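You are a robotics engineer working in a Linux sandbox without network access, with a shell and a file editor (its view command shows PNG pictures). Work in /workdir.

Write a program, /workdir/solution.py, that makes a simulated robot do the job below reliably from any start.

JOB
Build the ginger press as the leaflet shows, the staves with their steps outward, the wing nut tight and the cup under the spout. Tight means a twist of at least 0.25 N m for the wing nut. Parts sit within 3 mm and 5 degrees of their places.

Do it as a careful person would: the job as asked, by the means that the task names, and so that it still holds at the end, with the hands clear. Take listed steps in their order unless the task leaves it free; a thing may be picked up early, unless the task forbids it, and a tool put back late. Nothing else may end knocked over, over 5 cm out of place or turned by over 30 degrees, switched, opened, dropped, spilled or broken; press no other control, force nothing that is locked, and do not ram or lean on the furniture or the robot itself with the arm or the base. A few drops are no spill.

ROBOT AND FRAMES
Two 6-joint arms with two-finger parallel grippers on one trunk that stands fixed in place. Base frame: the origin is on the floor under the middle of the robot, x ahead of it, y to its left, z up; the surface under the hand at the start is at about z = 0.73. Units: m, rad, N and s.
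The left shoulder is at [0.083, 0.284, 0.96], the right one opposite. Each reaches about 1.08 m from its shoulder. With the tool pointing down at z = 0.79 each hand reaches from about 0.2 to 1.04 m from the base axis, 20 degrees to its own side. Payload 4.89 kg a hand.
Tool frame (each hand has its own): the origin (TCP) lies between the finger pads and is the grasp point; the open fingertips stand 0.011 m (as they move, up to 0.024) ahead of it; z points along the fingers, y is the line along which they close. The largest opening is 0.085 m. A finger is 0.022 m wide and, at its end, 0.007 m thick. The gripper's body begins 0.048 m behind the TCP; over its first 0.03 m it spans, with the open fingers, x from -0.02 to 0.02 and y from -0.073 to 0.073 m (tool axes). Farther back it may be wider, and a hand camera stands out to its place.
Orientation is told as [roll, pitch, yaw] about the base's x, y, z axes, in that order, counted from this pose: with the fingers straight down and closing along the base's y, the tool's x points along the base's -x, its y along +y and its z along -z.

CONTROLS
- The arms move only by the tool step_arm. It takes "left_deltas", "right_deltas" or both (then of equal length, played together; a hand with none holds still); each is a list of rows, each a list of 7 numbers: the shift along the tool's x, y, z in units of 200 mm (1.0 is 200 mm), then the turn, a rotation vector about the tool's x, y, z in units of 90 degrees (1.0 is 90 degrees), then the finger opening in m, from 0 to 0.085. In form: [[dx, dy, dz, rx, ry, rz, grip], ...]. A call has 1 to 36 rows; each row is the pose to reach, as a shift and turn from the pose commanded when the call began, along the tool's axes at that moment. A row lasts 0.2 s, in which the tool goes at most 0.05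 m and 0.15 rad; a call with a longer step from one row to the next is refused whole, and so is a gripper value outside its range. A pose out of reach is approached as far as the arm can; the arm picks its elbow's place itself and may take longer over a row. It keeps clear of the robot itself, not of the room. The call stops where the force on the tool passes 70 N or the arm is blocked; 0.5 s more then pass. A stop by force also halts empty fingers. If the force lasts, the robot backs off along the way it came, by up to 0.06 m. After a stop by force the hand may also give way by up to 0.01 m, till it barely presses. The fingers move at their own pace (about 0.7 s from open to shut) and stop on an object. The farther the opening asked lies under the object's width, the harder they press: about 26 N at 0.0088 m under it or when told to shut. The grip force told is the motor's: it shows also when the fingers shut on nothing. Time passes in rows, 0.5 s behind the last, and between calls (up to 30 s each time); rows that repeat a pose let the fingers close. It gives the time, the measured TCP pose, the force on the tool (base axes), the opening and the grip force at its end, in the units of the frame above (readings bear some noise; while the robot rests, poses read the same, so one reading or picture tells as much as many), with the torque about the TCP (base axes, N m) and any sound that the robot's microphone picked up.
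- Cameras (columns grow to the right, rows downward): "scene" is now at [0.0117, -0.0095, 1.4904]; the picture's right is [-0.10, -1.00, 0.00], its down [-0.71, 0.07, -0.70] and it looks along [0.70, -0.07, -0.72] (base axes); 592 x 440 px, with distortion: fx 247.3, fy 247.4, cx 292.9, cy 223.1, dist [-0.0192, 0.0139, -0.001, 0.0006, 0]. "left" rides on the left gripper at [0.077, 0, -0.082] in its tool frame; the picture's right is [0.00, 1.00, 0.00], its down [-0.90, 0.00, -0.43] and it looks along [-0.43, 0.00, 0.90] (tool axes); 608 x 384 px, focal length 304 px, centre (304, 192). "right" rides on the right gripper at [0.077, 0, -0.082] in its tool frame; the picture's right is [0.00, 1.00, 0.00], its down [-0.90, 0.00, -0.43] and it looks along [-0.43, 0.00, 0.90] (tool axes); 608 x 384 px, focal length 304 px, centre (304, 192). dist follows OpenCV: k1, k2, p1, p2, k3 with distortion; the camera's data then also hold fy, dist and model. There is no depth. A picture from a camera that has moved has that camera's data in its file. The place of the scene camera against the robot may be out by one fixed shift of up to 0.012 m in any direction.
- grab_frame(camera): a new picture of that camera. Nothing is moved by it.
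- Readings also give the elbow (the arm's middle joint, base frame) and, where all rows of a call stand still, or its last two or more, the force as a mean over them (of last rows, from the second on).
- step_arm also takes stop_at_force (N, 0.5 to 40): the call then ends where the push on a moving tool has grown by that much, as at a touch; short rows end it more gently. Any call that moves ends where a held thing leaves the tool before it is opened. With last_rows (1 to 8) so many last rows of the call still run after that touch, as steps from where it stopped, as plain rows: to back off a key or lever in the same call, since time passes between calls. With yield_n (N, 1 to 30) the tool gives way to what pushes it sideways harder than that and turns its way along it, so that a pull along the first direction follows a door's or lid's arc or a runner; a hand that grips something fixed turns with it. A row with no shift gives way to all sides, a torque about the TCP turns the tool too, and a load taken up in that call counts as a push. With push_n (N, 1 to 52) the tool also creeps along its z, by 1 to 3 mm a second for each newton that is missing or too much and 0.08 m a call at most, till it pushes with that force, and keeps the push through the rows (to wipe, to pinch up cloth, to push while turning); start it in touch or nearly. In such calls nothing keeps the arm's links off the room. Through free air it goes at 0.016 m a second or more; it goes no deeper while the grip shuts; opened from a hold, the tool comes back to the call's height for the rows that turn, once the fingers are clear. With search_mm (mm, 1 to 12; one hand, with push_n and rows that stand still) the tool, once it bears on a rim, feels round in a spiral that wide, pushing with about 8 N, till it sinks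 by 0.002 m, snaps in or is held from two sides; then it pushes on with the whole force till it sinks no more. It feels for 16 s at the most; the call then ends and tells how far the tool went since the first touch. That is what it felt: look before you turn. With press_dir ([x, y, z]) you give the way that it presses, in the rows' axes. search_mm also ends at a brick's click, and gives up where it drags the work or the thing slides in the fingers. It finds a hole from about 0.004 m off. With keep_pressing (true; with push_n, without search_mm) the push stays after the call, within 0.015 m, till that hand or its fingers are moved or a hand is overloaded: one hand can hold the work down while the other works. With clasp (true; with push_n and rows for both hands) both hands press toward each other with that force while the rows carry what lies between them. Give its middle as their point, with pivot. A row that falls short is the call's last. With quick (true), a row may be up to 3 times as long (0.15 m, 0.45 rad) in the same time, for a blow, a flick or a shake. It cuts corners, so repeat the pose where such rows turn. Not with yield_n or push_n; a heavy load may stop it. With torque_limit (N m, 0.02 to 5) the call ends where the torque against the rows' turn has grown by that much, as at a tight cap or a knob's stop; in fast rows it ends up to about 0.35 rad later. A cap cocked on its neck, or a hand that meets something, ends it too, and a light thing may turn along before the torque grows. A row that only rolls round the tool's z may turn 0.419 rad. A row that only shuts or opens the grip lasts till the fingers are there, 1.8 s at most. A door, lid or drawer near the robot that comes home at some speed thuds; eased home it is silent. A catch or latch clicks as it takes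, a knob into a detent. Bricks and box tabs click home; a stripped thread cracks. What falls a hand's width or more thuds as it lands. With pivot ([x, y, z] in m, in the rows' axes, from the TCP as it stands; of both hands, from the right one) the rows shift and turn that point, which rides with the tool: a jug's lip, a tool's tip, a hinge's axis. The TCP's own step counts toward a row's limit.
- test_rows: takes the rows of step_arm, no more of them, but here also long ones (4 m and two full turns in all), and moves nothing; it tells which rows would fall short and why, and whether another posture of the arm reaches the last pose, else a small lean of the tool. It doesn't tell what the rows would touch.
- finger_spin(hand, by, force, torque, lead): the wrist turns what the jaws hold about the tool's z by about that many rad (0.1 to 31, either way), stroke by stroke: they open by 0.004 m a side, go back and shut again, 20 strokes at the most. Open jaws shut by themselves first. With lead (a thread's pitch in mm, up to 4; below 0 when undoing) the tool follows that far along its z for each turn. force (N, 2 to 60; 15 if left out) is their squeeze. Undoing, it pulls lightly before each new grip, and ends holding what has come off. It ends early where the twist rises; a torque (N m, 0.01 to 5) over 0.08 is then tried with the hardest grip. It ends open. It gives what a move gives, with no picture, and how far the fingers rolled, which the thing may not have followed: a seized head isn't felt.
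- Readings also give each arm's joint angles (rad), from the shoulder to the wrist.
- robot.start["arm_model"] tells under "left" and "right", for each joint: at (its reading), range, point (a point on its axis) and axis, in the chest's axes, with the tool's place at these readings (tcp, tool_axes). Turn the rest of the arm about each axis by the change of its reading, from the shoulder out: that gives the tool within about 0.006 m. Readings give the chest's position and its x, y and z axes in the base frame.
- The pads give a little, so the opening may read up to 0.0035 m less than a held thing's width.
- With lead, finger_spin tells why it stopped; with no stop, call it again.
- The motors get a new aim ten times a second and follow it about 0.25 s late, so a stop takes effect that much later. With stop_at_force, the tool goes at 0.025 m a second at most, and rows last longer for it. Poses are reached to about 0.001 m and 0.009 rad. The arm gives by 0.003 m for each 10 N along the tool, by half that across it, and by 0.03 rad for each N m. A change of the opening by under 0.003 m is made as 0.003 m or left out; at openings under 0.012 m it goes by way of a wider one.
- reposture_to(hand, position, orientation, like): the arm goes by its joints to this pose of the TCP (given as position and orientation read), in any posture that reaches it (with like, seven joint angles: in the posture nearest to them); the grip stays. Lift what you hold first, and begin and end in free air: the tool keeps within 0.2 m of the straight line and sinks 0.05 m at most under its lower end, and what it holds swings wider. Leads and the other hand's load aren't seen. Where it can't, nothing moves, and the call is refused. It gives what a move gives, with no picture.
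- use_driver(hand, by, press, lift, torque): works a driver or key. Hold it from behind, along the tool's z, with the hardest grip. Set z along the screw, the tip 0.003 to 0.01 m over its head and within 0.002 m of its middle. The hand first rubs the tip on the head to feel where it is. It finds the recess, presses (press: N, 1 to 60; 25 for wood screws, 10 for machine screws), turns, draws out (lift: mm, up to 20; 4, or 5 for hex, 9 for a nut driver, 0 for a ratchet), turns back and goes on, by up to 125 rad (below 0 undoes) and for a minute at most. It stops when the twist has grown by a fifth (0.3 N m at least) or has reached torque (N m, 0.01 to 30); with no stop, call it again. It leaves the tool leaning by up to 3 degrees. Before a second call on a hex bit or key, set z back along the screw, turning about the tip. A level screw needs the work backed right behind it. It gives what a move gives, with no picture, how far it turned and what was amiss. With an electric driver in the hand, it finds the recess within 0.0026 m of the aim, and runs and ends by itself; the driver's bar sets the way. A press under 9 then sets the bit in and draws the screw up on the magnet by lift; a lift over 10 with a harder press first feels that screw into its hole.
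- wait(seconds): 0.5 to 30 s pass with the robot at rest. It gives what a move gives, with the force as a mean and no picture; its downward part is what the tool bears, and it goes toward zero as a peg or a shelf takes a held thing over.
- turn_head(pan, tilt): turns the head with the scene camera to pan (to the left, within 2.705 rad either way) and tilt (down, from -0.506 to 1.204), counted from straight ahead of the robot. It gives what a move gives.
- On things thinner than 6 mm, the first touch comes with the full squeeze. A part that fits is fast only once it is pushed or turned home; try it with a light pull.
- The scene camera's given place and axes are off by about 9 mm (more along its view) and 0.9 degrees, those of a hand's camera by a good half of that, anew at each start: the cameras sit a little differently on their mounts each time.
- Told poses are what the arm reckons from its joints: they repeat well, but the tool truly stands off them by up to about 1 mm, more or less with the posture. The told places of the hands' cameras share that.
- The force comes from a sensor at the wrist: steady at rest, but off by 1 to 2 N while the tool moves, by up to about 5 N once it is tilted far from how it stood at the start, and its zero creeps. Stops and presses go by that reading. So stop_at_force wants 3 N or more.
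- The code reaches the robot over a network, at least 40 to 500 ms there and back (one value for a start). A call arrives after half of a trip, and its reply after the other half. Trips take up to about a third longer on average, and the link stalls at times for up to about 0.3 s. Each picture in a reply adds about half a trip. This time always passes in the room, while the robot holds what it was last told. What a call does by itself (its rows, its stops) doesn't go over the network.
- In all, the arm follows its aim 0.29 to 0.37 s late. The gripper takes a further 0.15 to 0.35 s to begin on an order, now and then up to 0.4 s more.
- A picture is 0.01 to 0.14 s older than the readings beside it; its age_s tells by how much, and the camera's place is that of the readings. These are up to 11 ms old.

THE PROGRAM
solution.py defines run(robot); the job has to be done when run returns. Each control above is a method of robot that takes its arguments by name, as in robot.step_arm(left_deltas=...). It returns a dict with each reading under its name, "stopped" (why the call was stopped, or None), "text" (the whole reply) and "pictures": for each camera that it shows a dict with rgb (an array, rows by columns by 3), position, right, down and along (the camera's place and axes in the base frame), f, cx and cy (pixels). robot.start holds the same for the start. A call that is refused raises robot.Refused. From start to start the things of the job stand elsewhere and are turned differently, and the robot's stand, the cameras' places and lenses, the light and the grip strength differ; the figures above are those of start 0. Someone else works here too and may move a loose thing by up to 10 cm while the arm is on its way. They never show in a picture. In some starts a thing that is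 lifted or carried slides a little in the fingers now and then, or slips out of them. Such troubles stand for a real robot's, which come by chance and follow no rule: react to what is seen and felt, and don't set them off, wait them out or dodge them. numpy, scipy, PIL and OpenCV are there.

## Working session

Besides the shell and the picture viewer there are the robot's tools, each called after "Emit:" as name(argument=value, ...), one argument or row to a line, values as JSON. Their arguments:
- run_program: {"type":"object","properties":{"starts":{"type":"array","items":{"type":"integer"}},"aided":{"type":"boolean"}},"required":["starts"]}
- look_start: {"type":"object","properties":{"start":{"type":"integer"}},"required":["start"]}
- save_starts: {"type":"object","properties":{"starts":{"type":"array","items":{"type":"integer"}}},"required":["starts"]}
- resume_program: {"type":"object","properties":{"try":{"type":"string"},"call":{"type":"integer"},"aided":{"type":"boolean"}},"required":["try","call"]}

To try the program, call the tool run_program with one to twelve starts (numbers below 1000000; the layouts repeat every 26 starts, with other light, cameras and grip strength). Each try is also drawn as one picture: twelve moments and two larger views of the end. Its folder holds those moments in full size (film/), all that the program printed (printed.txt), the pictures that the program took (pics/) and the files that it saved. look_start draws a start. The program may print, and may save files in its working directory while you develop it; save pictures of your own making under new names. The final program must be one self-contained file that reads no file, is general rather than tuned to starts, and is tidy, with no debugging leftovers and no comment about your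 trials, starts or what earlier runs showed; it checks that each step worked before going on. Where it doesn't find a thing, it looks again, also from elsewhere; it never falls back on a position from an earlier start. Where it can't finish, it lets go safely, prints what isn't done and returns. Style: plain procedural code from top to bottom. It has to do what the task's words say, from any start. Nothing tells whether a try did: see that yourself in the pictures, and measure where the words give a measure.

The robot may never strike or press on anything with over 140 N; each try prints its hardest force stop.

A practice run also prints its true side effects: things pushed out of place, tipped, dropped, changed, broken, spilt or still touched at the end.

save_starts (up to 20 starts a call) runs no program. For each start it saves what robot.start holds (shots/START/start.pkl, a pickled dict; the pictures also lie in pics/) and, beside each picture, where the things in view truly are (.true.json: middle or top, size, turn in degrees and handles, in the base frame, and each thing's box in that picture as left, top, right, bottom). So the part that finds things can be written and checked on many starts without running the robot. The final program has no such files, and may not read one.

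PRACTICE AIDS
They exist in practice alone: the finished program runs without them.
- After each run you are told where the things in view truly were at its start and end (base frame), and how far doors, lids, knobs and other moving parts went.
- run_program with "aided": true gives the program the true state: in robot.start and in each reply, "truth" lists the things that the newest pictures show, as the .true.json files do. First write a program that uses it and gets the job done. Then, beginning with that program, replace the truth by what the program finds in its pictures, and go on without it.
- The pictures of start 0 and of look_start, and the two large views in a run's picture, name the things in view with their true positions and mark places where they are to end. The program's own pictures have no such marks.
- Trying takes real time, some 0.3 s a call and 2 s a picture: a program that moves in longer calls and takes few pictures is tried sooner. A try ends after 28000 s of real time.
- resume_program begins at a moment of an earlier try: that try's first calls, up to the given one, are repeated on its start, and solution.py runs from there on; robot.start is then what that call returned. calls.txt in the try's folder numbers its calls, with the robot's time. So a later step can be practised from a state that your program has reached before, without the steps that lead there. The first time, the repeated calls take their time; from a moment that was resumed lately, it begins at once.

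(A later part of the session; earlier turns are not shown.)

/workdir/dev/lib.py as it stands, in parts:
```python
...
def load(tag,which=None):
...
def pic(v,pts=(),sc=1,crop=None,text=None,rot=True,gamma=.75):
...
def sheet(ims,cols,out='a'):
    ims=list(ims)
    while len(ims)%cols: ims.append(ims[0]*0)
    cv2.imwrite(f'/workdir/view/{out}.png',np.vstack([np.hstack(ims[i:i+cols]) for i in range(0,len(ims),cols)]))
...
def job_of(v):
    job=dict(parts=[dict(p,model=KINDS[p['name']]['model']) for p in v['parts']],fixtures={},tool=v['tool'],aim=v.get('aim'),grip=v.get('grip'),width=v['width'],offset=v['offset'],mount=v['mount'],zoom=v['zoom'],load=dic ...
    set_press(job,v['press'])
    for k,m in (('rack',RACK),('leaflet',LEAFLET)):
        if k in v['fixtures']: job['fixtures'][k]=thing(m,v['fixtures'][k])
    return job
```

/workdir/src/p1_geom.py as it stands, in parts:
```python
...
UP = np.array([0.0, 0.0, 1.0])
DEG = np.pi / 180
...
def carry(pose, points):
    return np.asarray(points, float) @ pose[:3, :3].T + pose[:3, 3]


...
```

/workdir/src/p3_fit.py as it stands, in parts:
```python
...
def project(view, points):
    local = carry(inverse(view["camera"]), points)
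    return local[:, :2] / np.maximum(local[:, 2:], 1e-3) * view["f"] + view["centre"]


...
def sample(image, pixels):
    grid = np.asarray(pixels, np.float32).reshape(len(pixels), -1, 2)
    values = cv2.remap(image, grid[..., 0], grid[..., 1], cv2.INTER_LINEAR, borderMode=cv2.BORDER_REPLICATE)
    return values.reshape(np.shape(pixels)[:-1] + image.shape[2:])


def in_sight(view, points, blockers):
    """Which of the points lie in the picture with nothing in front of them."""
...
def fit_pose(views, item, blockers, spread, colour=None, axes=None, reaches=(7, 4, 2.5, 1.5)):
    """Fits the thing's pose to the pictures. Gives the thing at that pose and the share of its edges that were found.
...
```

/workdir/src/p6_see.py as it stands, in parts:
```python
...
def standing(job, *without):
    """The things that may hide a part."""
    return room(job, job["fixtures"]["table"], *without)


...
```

```bash
cd /workdir && cat dev/dbg.py dev/mkresume.py dev/lib.py dev/v.py dev/build.sh; cat dev/t11.py; nproc; ls runs; head -40 runs/015_start10/calls.txt | cut -c1-200 | tail -3; grep -n "step_arm\|wait" runs/015_start10/calls.txt | tail -32 | cut -c1-220
```

```text
import pickle as _pk, time as _tm, traceback as _tb
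_N=[0]; _TRUTH=[None]
def say(*a):
    with open('out.txt','a') as f: print(*[np.round(x,4).tolist() if isinstance(x,(np.ndarray,float)) else x for x in a],file=f)
class Spy:
    def __init__(s,r): s.r=r; s.Refused=r.Refused; s.start=r.start; s.n=0
    def __getattr__(s,k):
        def f(**kw):
            out=getattr(s.r,k)(**kw); s.n+=1
            if k=='grab_frame': _TRUTH[0]=out.get('truth')
            else:
                t=out['text']; extra=[l for l in t.split('\n') if any(w in l for w in ('thud','click','crack','short','sound','heard'))]
                if out.get('stopped') or extra: say('   #',s.n,k,'STOP '+str(out['stopped'])[:150] if out.get('stopped') else '',' | '.join(extra)[:200])
            return out
        return f
def describe(st):
    T0=st['start']@st['grasp']; T1=st['goal']@st['grasp']; h=st['hand']; tip=carry(st['grasp'],(0,0,fingertip(st['width'])-.004))
    return '%s c=%.2f w=%.1f at %s lean %d/%d up%d sp %d/%d roll %d/%d op %.1f drop %.1f rel %.1f'%(h[0],st['cost'],st['width']*1e3,(tip*1e3).round().astype(int).tolist(),np.arccos(min(1,-T0[2,2]))/DEG+.5,np.arccos(min(1,-T1[2,2]))/DEG+.5,T1[2,0]>0.01,posture(h,T0)['spare']*1e3,posture(h,T1)['spare']*1e3,posture(h,T0)['roll']/DEG,posture(h,T1)['roll']/DEG,st['opening']*1e3,st['drop']*1e3,st['release']*1e3)
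def _state(job):
    return dict(tool=dict(job['tool']),aim=dict(job['aim']),grip=dict(job['grip']),width=dict(job['width']),press=job.get('press'),clock=job['reply']['clock'],tag=job.get('tag'),call=job['robot'].n,
                parts=[{k:x for k,x in p.items() if k!='model'} for p in job['parts']],fixtures={k:x['pose'] for k,x in job['fixtures'].items()},offset=dict(job['offset']),mount=dict(job['mount']),zoom=dict(job['zoom']))
_take_view=take_view
def take_view(job,hand):
    v=_take_view(job,hand); v['n']=_N[0]; _N[0]+=1
    with open('views.pkl','ab') as f:
        _pk.dump(dict(_state(job),n=v['n'],hand=hand,told=v['told'],camera=v['camera'],f=v['f'],told_f=v['told_f'],centre=v['centre'],rgb=cv2.imencode('.png',v['rgb'].astype(np.uint8))[1],truth=_TRUTH[0]),f)
    if job.get('tag') not in ('cal','survey'): say('    v%d'%v['n'],hand[0],'call',job['robot'].n)
    return v
_survey=survey; _calibrate=calibrate; _run=run
def survey(job,*a,**k):
    t=job.get('tag'); job['tag']='survey'; out=_survey(job,*a,**k); job['tag']=t; return out
def calibrate(job,*a,**k):
    job['tag']='cal'; return _calibrate(job,*a,**k)
def save_state(job,name):
    with open('states.pkl','ab') as f: _pk.dump(dict(_state(job),bare=job['bare spots'],place=name),f)
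_take=take
def take(job,item,step):
    save_state(job,item['name']); return _take(job,item,step)
def run(robot):
    try: _run(Spy(robot))
    except Exception: say(_tb.format_exc())
import pickle,sys,glob,base64,zlib,numpy as np
d=sorted(glob.glob(f'/workdir/runs/*{sys.argv[1]}'))[-1]; S=[]
with open(d+'/states.pkl','rb') as f:
    while True:
        try: S.append(pickle.load(f))
        except EOFError: break
done=lambda s:sum(p['state']=='fitted' for p in s['parts'])
if sys.argv[2][0]=='v':
    with open(d+'/views.pkl','rb') as f:
        while True:
            v=pickle.load(f)
            if v['n']==int(sys.argv[2][1:]): break
    s=dict(S[-1],**{k:v[k] for k in ('parts','fixtures','grip')},call=int(sys.argv[3]),aim={})
    for p in s['parts']:
        if p['state']=='held': p['state']='loose'; p['pose']=v['tool'][v['hand']]@p['in hand']; p['pose'][2,3]=s['press'][2,3]-.08
elif sys.argv[2][0]=='c': s=[s for s in S if s['call']==int(sys.argv[2][1:])][-1]
else: s=[s for s in S if done(s)==int(sys.argv[2])][0]
print(d,'call',s['call'],s['place'],s['clock'])
open('/workdir/dev/resume.py','w').write('''

import base64 as _b64, zlib as _zl
def get_bearings(job):
    s=_pk.loads(_zl.decompress(_b64.b64decode(%r)))
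    job['robot'].n=s['call']
    job.update(parts=[dict(p,model=KINDS[p['name']]['model']) for p in s['parts']],offset=s['offset'],mount=s['mount'],zoom=s['zoom'],aim=s['aim'],grip=s['grip'])
    set_press(job,s['press']); job['bare spots']=s['bare']
    for k,m in (('rack',RACK),('leaflet',LEAFLET)): job['fixtures'][k]=thing(m,s['fixtures'][k])
    note(job,job['robot'].start)
'''%base64.b64encode(zlib.compress(pickle.dumps(s))).decode())
import time,pickle,glob,sys,json,os
exec(''.join(open(f).read() for f in sorted(glob.glob('/workdir/src/p*.py'))))
def rdir(tag): return sorted(glob.glob(f'/workdir/runs/*{tag}'))[-1]
def load(tag,which=None):
    out=[]
    with open(rdir(tag)+'/views.pkl','rb') as f:
        while True:
            try: v=pickle.load(f)
            except EOFError: break
            if which is None or v['n'] in which or v['tag'] in which:
                rgb=cv2.imdecode(v['rgb'],1).astype(np.float32); v['rgb']=rgb; v['light']=(rgb/max(np.percentile(rgb,70),1))**2.2
                v['hands']=[hand_at(v['tool'][s],v['width'][s]) for s in HANDS]; out.append(v)
    return out
def pic(v,pts=(),sc=1,crop=None,text=None,rot=True,gamma=.75):
    im=(255*(v['rgb'][...,::-1]/255.)**gamma).astype(np.uint8); o=np.zeros(2)
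    if crop is not None:
        cx,cy,w,h=crop; cx=round(cx); cy=round(cy); im=cv2.getRectSubPix(np.ascontiguousarray(im),(w,h),(cx-.5,cy-.5)); o=np.array([cx-w/2,cy-h/2])
    im=cv2.resize(im,None,fx=sc,fy=sc,interpolation=cv2.INTER_CUBIC if sc>1 else cv2.INTER_AREA)
    for k,P in enumerate(pts):
        for u in np.asarray(P).reshape(-1,2)-o: cv2.circle(im,(int(((u[0]+.5)*sc-.5)*16),int(((u[1]+.5)*sc-.5)*16)),12,[(0,255,0),(255,255,0),(0,0,255),(255,0,255)][k%4],-1,cv2.LINE_AA,4)
    if rot: im=np.ascontiguousarray(im[::-1,::-1])
    cv2.putText(im,str(text if text is not None else f"{v['n']} {v['hand'][0]} {v['tag']}"),(4,15),0,.5,(0,255,255),1,cv2.LINE_AA); return im
def sheet(ims,cols,out='a'):
    ims=list(ims)
    while len(ims)%cols: ims.append(ims[0]*0)
    cv2.imwrite(f'/workdir/view/{out}.png',np.vstack([np.hstack(ims[i:i+cols]) for i in range(0,len(ims),cols)]))
NAMES={'stave':'stave','wide hoop':'wide hoop','narrow hoop':'narrow hoop','puck of grated ginger':'puck','pressing plate':'plate','pressing block':'block','thrust ring':'washer','juice cup':'cup','wing nut':'wing nut'}
def truth(s):
    T={}
    for cam in ('scene','left','right'):
        for t in json.load(open(f'/workdir/shots/{s%26}/pics/000_{cam}.true.json'))['things']: T[(t['name'],tuple(np.round(t['centre'],3)))]=t
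    return list(T.values())
def say(*a): print(*[np.round(x,4).tolist() if isinstance(x,(np.ndarray,float)) else x for x in a])
def job_of(v):
    job=dict(parts=[dict(p,model=KINDS[p['name']]['model']) for p in v['parts']],fixtures={},tool=v['tool'],aim=v.get('aim'),grip=v.get('grip'),width=v['width'],offset=v['offset'],mount=v['mount'],zoom=v['zoom'],load=dict.fromkeys(HANDS))
    set_press(job,v['press'])
    for k,m in (('rack',RACK),('leaflet',LEAFLET)):
        if k in v['fixtures']: job['fixtures'][k]=thing(m,v['fixtures'][k])
    return job
# v.py TAG n,n,... [name] [zoom px]: views with the believed poses drawn
exec(open('/workdir/dev/lib.py').read())
tag=sys.argv[1]; ns=[int(x) for x in sys.argv[2].split(',')]; name=sys.argv[3] if len(sys.argv)>3 else None; W=int(sys.argv[4]) if len(sys.argv)>4 else 0
allv=load(tag,ns); ims=[]
for v in allv:
    job=job_of(v); items=[]
    for p in job['parts']:
        if p['pose'] is None or p['state']=='lost': continue
        if p['state']=='held':
            h=min(HANDS,key=lambda h:norm((v['tool'][h]@p['in hand'])[:3,3]-p['pose'][:3,3]))
            p['pose']=v['tool'][h]@p['in hand']
        if name in (None,'all',p['name']): items.append(p)
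    pts=[visible_edges(v,p,[q for q in standing(job,p)])[1] for p in items] if name!='none' else []
    if W:
        held=[p for p in items if p['state']=='held'] or items
        c=min((project(v,middle_of(p)[None])[0] for p in held),key=lambda u:norm(u-(304,192)))
        ims.append(pic(v,pts,sc=450/W,crop=(*c,W,W)))
    else: ims.append(pic(v,pts))
sheet(ims,4 if W else 3)
#!/bin/bash
# build.sh [extra dev files...]
cd /workdir; cat src/p*.py "$@" > solution.py; python -m py_compile solution.py && rm -rf __pycache__; wc -l solution.py
exec(open('/workdir/dev/lib.py').read())
def world(s):
    T=truth(s); job=dict(parts=[],fixtures={})
    d=pickle.load(open(f'/workdir/shots/{s}/start.pkl','rb'))
    p=spot_press(d['pictures']['scene'],.73)
    return T,job,p
import functools
def setup(tag):
    fn=f'/workdir/dev/world_{tag}.pkl'
    job=dict(parts=[],fixtures={})
    if not os.path.exists(fn):
        vs=load(tag,['survey']); set_press(job,vs[-1]['press']); L=find_leaflet(job,vs); job['fixtures']['leaflet']=thing(LEAFLET,L)
        R=find_rack(job,vs,range(10)); job['fixtures']['rack']=thing(RACK,R); job['parts']+=[part('stave',R@h) for h in RACK_HOLES]
        for name in KINDS:
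            if name!='stave': job['parts']+=[part(name,p) for p in search(job,vs,name)]
        pickle.dump((job['press'],L,R,[(p['name'],p['pose']) for p in job['parts']]),open(fn,'wb'))
    P,L,R,ps=pickle.load(open(fn,'rb')); job=dict(parts=[part(*p) for p in ps],fixtures=dict(leaflet=thing(LEAFLET,L),rack=thing(RACK,R))); set_press(job,P); return job
def describe(st):
    T0=st['start']@st['grasp']; T1=st['goal']@st['grasp']; h=st['hand']; tip=carry(st['grasp'],(0,0,fingertip(st['width'])-.004))
    return '%s c=%.2f w=%.1f at %s lean %d/%d camup %d spare %d/%d roll %d/%d open %.1f drop %.1f rel %.1f'%(h[0],st['cost'],st['width']*1e3,(tip*1e3).round(),np.arccos(min(1,-T0[2,2]))/DEG+.5,np.arccos(min(1,-T1[2,2]))/DEG+.5,T1[2,0]>0.01,posture(h,T0)['spare']*1e3,posture(h,T1)['spare']*1e3,posture(h,T0)['roll']/DEG,posture(h,T1)['roll']/DEG,st['opening']*1e3,st['drop']*1e3,st['release']*1e3)
if __name__=='__main__':
  for tag in sys.argv[1:]:
    job=setup(tag); print(tag,job['press'][:3,3])
    for place in press_seats(job['press']):
        item=min([p for p in job['parts'] if p['name']==place['name'] and p['state']=='loose'],key=lambda p:p['pose'][0,3])
        t=time.time(); st=plan(job,item,[place]); print('%-11s'%place['name'],st and describe(st),'%.1fs'%(time.time()-t))
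        item.update(pose=place['poses'][0],state='fitted')
2
002_start1
004_start0
005_start10
008_start10
010_start0
010_start1
010_start14
010_start15
010_start18
010_start2
010_start20
010_start22
010_start25
010_start3
010_start6
010_start7
011_start0
011_start10
011_start15
011_start3
012_start10
012_start3
013_start10
014_start10
015_start10
38 87.9 s step_arm
39 88.0 s grab_frame
40 95.5 s step_arm
616:616 1253.1 s wait
617:617 1258.5 s step_arm
618:618 1260.1 s step_arm
619:619 1261.2 s wait
620:620 1263.3 s step_arm
621:621 1264.4 s wait
623:623 1269.7 s step_arm
624:624 1271.3 s step_arm
625:625 1272.5 s wait
626:626 1274.3 s step_arm
627:627 1275.5 s wait
628:628 1276.6 s wait
629:629 1280.6 s step_arm
630:630 1281.7 s wait
631:631 1283.0 s step_arm
632:632 1284.1 s wait
633:633 1285.3 s step_arm
634:634 1286.5 s wait
635:635 1287.8 s step_arm
636:636 1288.9 s wait
637:637 1290.1 s step_arm
638:638 1291.3 s wait
639:639 1292.5 s step_arm
640:640 1293.6 s wait
641:641 1294.8 s step_arm
642:642 1296.0 s wait
643:643 1297.2 s step_arm
644:644 1298.3 s wait
645:645 1299.5 s step_arm
646:646 1300.6 s wait
647:647 1303.3 s step_arm
648:648 1304.4 s wait
```

View /workdir/runs/015_start10/film.png

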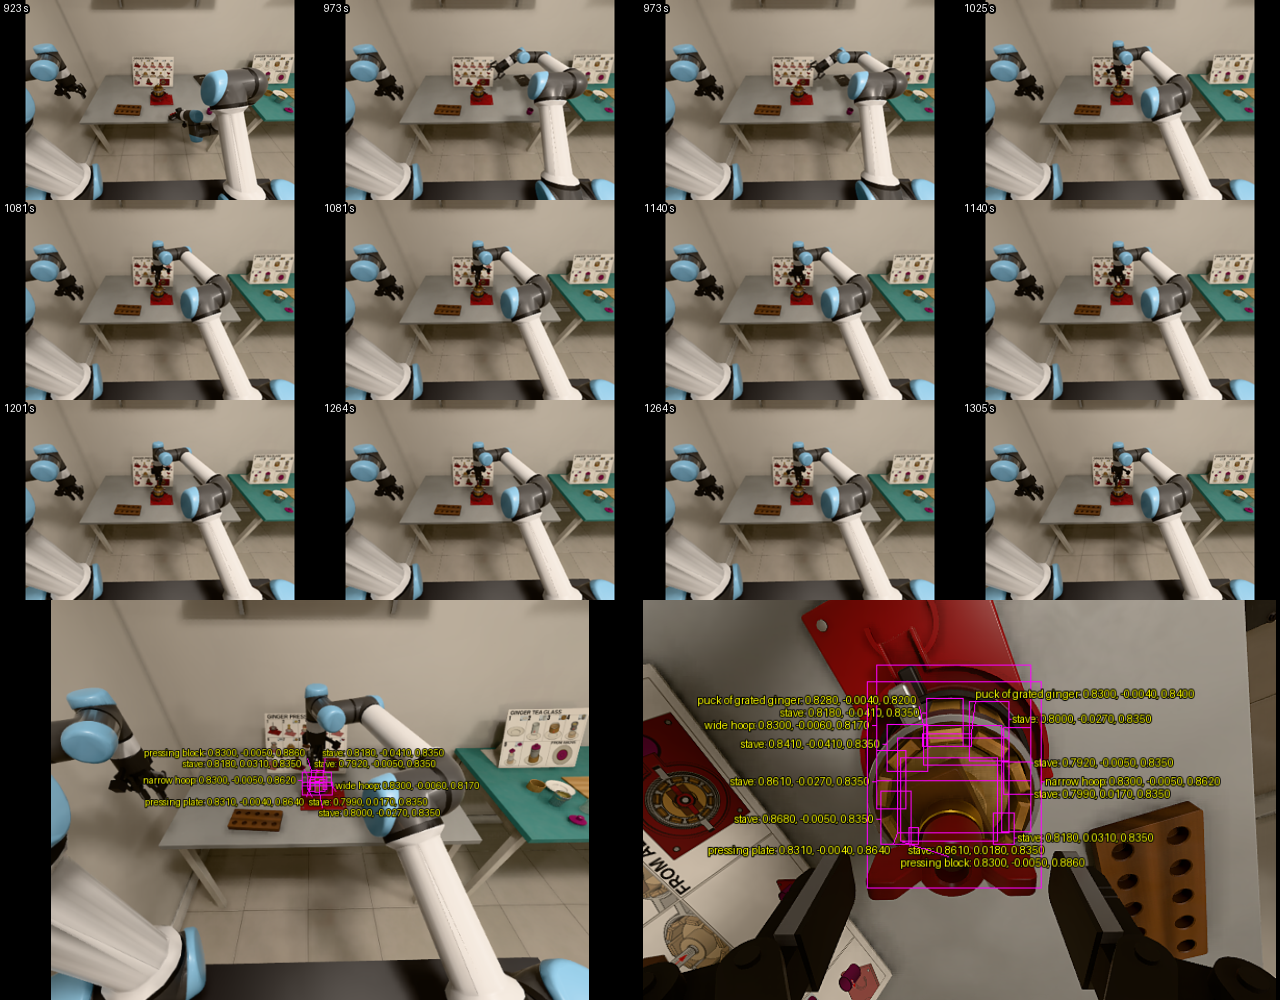

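```bash
cd /workdir
cat runs/012_start3/out.txt | tail -22; ls runs/015_start10; tail -8 runs/012_start3/calls.txt; python - <<'E'
exec(open('/workdir/dev/lib.py').read())
v=load('015_start10',[18])[0]
T=v['truth']; T=T['things'] if isinstance(T,dict) else T
print([t['name'] for t in T]); print(T[-1])
E
grep -v "anchor\|    v" runs/013_start10/out.txt | cut -c1-150 | head -70
```

```text
puck t=170 call 68 press r c=2.10 w=56.0 at [0, 0, 14] lean 30/30 up0 sp 157/119 roll 6/-3 op 74.0 drop 1.5 rel 74.0
    v28 r call 70
  seen puck 0.09 [-2.6, 0.8, 0.0] [-0.0, -0.0, 5.9]
SETBACK the puck isn't where it was
    v29 r call 72
puck t=178 call 72 press r c=2.07 w=56.0 at [0, 0, 14] lean 30/30 up0 sp 167/119 roll -1/-3 op 74.0 drop 1.5 rel 74.0
    v30 r call 74
  seen puck 0.37 [1.9, -0.1, 0.0] [-0.0, 0.0, -0.3]
SETBACK the puck isn't where it was
    v31 r call 76
puck t=185 call 76 press r c=2.06 w=56.0 at [0, 0, 14] lean 30/30 up0 sp 167/119 roll -2/-3 op 74.0 drop 1.5 rel 74.0
    v32 r call 78
  seen puck 0.35 [1.1, 0.1, -0.0] [0.0, -0.0, -1.7]
SETBACK the puck isn't where it was
    v33 r call 80
puck t=192 call 80 press r c=2.07 w=56.0 at [0, 0, 14] lean 30/30 up0 sp 164/119 roll -6/-3 op 74.0 drop 1.5 rel 74.0
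    v34 r call 82
  seen puck 0.48 [2.0, -0.7, 0.1] [0.0, 0.0, 2.0]
  grip 56.0 57.3 12.0 [-0.8, 0.4, 0.7] [-0.0, -0.2, -0.5]
   # 88 step_arm STOP stopped in row 7 (right hand): the held thing left the tool; the commanded pose is now the measured one heard: thud
SETBACK stopped in row 7 (right hand): the held thing left the tool; the commanded pose is now the measured one
UNFINISHED no recovery yet
calls.txt
film
film.png
out.txt
pics
printed.txt
solution.py
states.pkl
views.pkl
81 196.7 s step_arm
82 196.9 s grab_frame
83 198.6 s step_arm
84 201.0 s step_arm
85 202.9 s step_arm
86 204.2 s wait
87 206.3 s step_arm
88 208.6 s step_arm
['stave', 'stave', 'stave', 'stave', 'stave', 'stave', 'stave', 'stave', 'stave', 'stave', 'wide hoop', 'narrow hoop', 'puck of grated ginger', 'puck of grated ginger', 'pressing plate', 'pressing block']
{'name': 'pressing block', 'centre': [0.83, -0.005, 0.886], 'size': [0.05, 0.028, 0.016], 'yaw': -90.0, 'tilt': 0, 'foot_top_z': [0.878, 0.894]}
wide hoop t=623 call 298 press r c=1.41 w=9.0 at [63, 0, 9] lean 0/0 up0 sp 96/71 roll 53/-105 op 27.0 drop 5.0 rel 27.0
  seen wide hoop 0.6 [0.1, -0.4, 0.1] [0.0, -0.0, 0.2]
  grip 9.0 10.1 41.5 [-0.3, 0.7, -0.2] [-0.2, -0.2, 0.2]
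  no observer
  in hand 1 0.62 [-0.4, -0.2, -0.7] [0.2, -0.3, -0.5] foot [-0.7, -0.5, 0.4]
  in hand 1 0.64 [-0.1, 0.0, 0.4] [-0.2, -0.1, 0.1] foot [0.1, -0.1, -0.6]
  entry [0.0, 0.0, 0.0] off [-0.3, -0.3, 38.2] False [-0.4, 0.6, -0.6]
  down 4.5 False [-0.6, 0.5, -1.0]
  seated 1 0.0 [0.3, -0.9, -0.5] [-0.2, 0.3, 0.2]
narrow hoop t=673 call 323 press l c=0.96 w=9.0 at [58, 0, 9] lean 0/0 up0 sp 75/56 roll -143/106 op 27.0 drop 1.5 rel 27.0
  seen narrow hoop 0.73 [0.8, -0.2, 0.1] [0.0, 0.0, 1.4]
  grip 9.0 10.1 41.4 [0.5, -0.3, 0.3] [0.2, 0.4, -0.4]
  in hand 2 0.55 [-1.4, -0.4, -0.9] [0.2, -0.2, 0.2] foot [0.3, 1.5, 0.7]
  in hand 2 0.63 [-0.2, 0.4, -1.5] [-0.3, -0.7, -0.4] foot [-0.1, 0.4, 0.8]
  entry [0.0, 0.0, 0.0] off [0.5, 0.5, 13.8] False [0.1, -1.2, 0.1]
  down 1.6 False [-0.2, -0.3, 0.6]
  seated 2 0.7 [0.3, 0.8, 0.3] [0.3, 0.0, -0.3]
plate t=725 call 350 press r c=1.85 w=34.0 at [0, 0, 22] lean 15/15 up0 sp 36/102 roll 4/-4 op 52.0 drop 6.0 rel 40.0
  seen plate 0.02 [-2.4, -0.4, 0.0] [-0.0, 0.0, -0.1]
SETBACK the plate isn't where it was
plate t=743 call 355 press r c=2.47 w=34.0 at [0, 0, 22] lean 15/15 up0 sp 14/102 roll 15/-4 op 52.0 drop 6.0 rel 40.0
  seen plate 0.85 [0.6, -0.0, 0.1] [0.0, -0.0, 0.1]
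  grip 34.0 33.6 42.3 [-0.2, 0.0, 0.5] [0.5, 0.1, 0.7]
  in hand 2 0.79 [0.8, 0.3, -0.2] [0.2, 0.5, 0.1] foot [-1.1, -0.0, -0.1]
  entry [0.0, 0.0, 0.0] off [-0.0, -0.2, 64.1] False [-0.8, -0.3, -0.2]
  down 6.1 False [-0.5, -0.1, 0.3]
  seated 2 0.79 [1.3, 0.6, -0.0] [-0.3, 0.1, -0.1]
block t=782 call 375 press r c=1.14 w=28.0 at [0, 0, 10] lean 0/0 up0 sp 212/29 roll -67/70 op 46.0 drop 1.5 rel 46.0
  seen block 0.77 [0.8, -0.2, -0.2] [0.0, -0.0, -0.2]
  grip 28.0 27.9 41.7 [-0.4, 0.1, -0.4] [0.9, 0.5, 0.5]
  in hand 2 0.73 [0.1, 0.6, 0.8] [0.0, -0.3, -0.2] foot [-0.6, -0.0, -0.8]
  entry [0.0, 0.0, 0.0] off [0.0, 0.3, 36.3] False [-0.2, 0.3, -0.1]
  down 1.2 False [-0.4, 0.5, -0.1]
  seated 2 0.74 [0.2, 0.7, 0.9] [0.7, -0.3, 0.5]
washer t=817 call 395 press r c=1.38 w=28.0 at [0, 0, 8] lean 0/0 up0 sp 265/25 roll -4/-4 op 46.0 drop 1.5 rel 46.0
  seen washer 0.79 [0.9, -0.0, 0.0] [-0.0, -0.0, 1.6]
  grip 28.0 27.9 41.8 [-0.6, -0.1, 0.3] [-0.1, -0.3, 0.5]
  in hand 2 0.77 [-0.5, 0.4, 0.8] [-0.1, -0.4, -0.0] foot [0.4, 0.5, -0.8]
  entry [0.0, 0.0, 0.0] off [0.5, -0.2, 20.8] False [-0.9, -0.1, -0.4]
  down 1.0 False [-0.3, -0.2, -0.3]
  seated 2 0.79 [1.2, -0.4, 0.6] [-0.3, -0.7, -0.1]
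wing nut t=857 call 416 ('table', [0.685, 0.007, 0.742]) r c=2.60 w=22.0 at [0, 0, 11] lean 15/15 up0 sp 14/236 roll 32/5 op 40.0 drop 1.5 rel 40.0
  seen wing nut 0.85 [0.2, -0.3, 0.2] [0.0, -0.0, -0.1]
  grip 22.0 21.3 41.5 [-0.5, 0.0, 0.6] [-0.4, -0.0, 0.2]
  in hand 1 0.77 [0.7, 0.6, -0.5] [-0.2, -0.4, -0.6] foot [-0.9, 0.2, 0.3]
  down 1.7 False [-1.0, -0.1, -0.7]
wing nut t=891 call 433 ('table', [0.638, -0.12, 0.73]) r c=3.62 w=57.4 at [0, 4, 15] lean 45/45 up0 sp 130/431 roll 77/14 op 75.4 drop 1.5 rel 75.4
  seen wing nut 0.85 [0.8, 0.5, 0.1] [-0.0, -0.0, 1.2]
  grip 57.4 58.0 42.2 [-1.9, 0.1, 1.1] [0.0, 0.3, 0.3]
  in hand 1 0.77 [3.2, 0.4, -3.0] [-0.0, 3.4, -0.0] foot [-4.9, -2.4, -0.4]
  in hand 1 0.89 [-1.6, 0.3, 2.8] [-0.1, -2.7, 0.1] foot [3.2, 2.3, -0.6]
  in hand 1 0.83 [0.2, -0.2, -0.5] [-0.6, 0.0, 0.3] foot [-0.5, -0.2, 0.2]
  down 2.2 False [-1.4, -0.7, 0.4]
wing nut t=924 call 452 press l c=0.59 w=24.0 at [0, 0, 12] lean 15/15 up0 sp 200/51 roll -28/-73 op 42.0 drop 1.5 rel 42.0
UNFINISHED nut is next
```

```bash
cd /workdir && grep -n "seated\|    v" runs/013_start10/out.txt | head -14; cat > dev/t12.py <<'E'
exec(open('/workdir/dev/lib.py').read())
vs=load('013_start10',range(0,8))
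for v in vs:
    job=job_of(v); it=[p for p in job['parts'] if p['name']=='wide hoop'][0]
    if it['state']=='loose' and it['pose'][2,3]>.8:
        angles = np.arange(40) * 9 * DEG
        top = np.c_[np.cos(angles), np.sin(angles), 0 * angles] * (it["model"]["high"][1] - 0.0023) + 0.014 * UP
        top=carry(it['pose'],top); s=top[in_sight(v,top,standing(job,it))]
        print(v['n'],len(s),sample(v['light'][...,1],project(v,s)).round(2), fit_pose([v],it,standing(job,it),(0.002, 0.002, 0.003, 0.03, 0.03, 0.05))[1])
        sheet([pic(v,[project(v,s)],sc=2)],1)
E
python dev/t12.py
```

```text
2:    v0 r call 302
6:    v1 r call 310
9:    v2 r call 313
14:    v3 r call 323
16:  seated 1 0.0 [0.3, -0.9, -0.5] [-0.2, 0.3, 0.2]
18:    v4 l call 325
21:    v5 l call 335
23:    v6 r call 336
26:    v7 l call 339
28:    v8 r call 340
33:    v9 l call 349
35:    v10 r call 350
37:  seated 2 0.7 [0.3, 0.8, 0.3] [0.3, 0.0, -0.3]
39:    v11 r call 352
3 7 [0.02 0.   0.   0.   0.18 0.23 0.13] 0.5334931131332151
```

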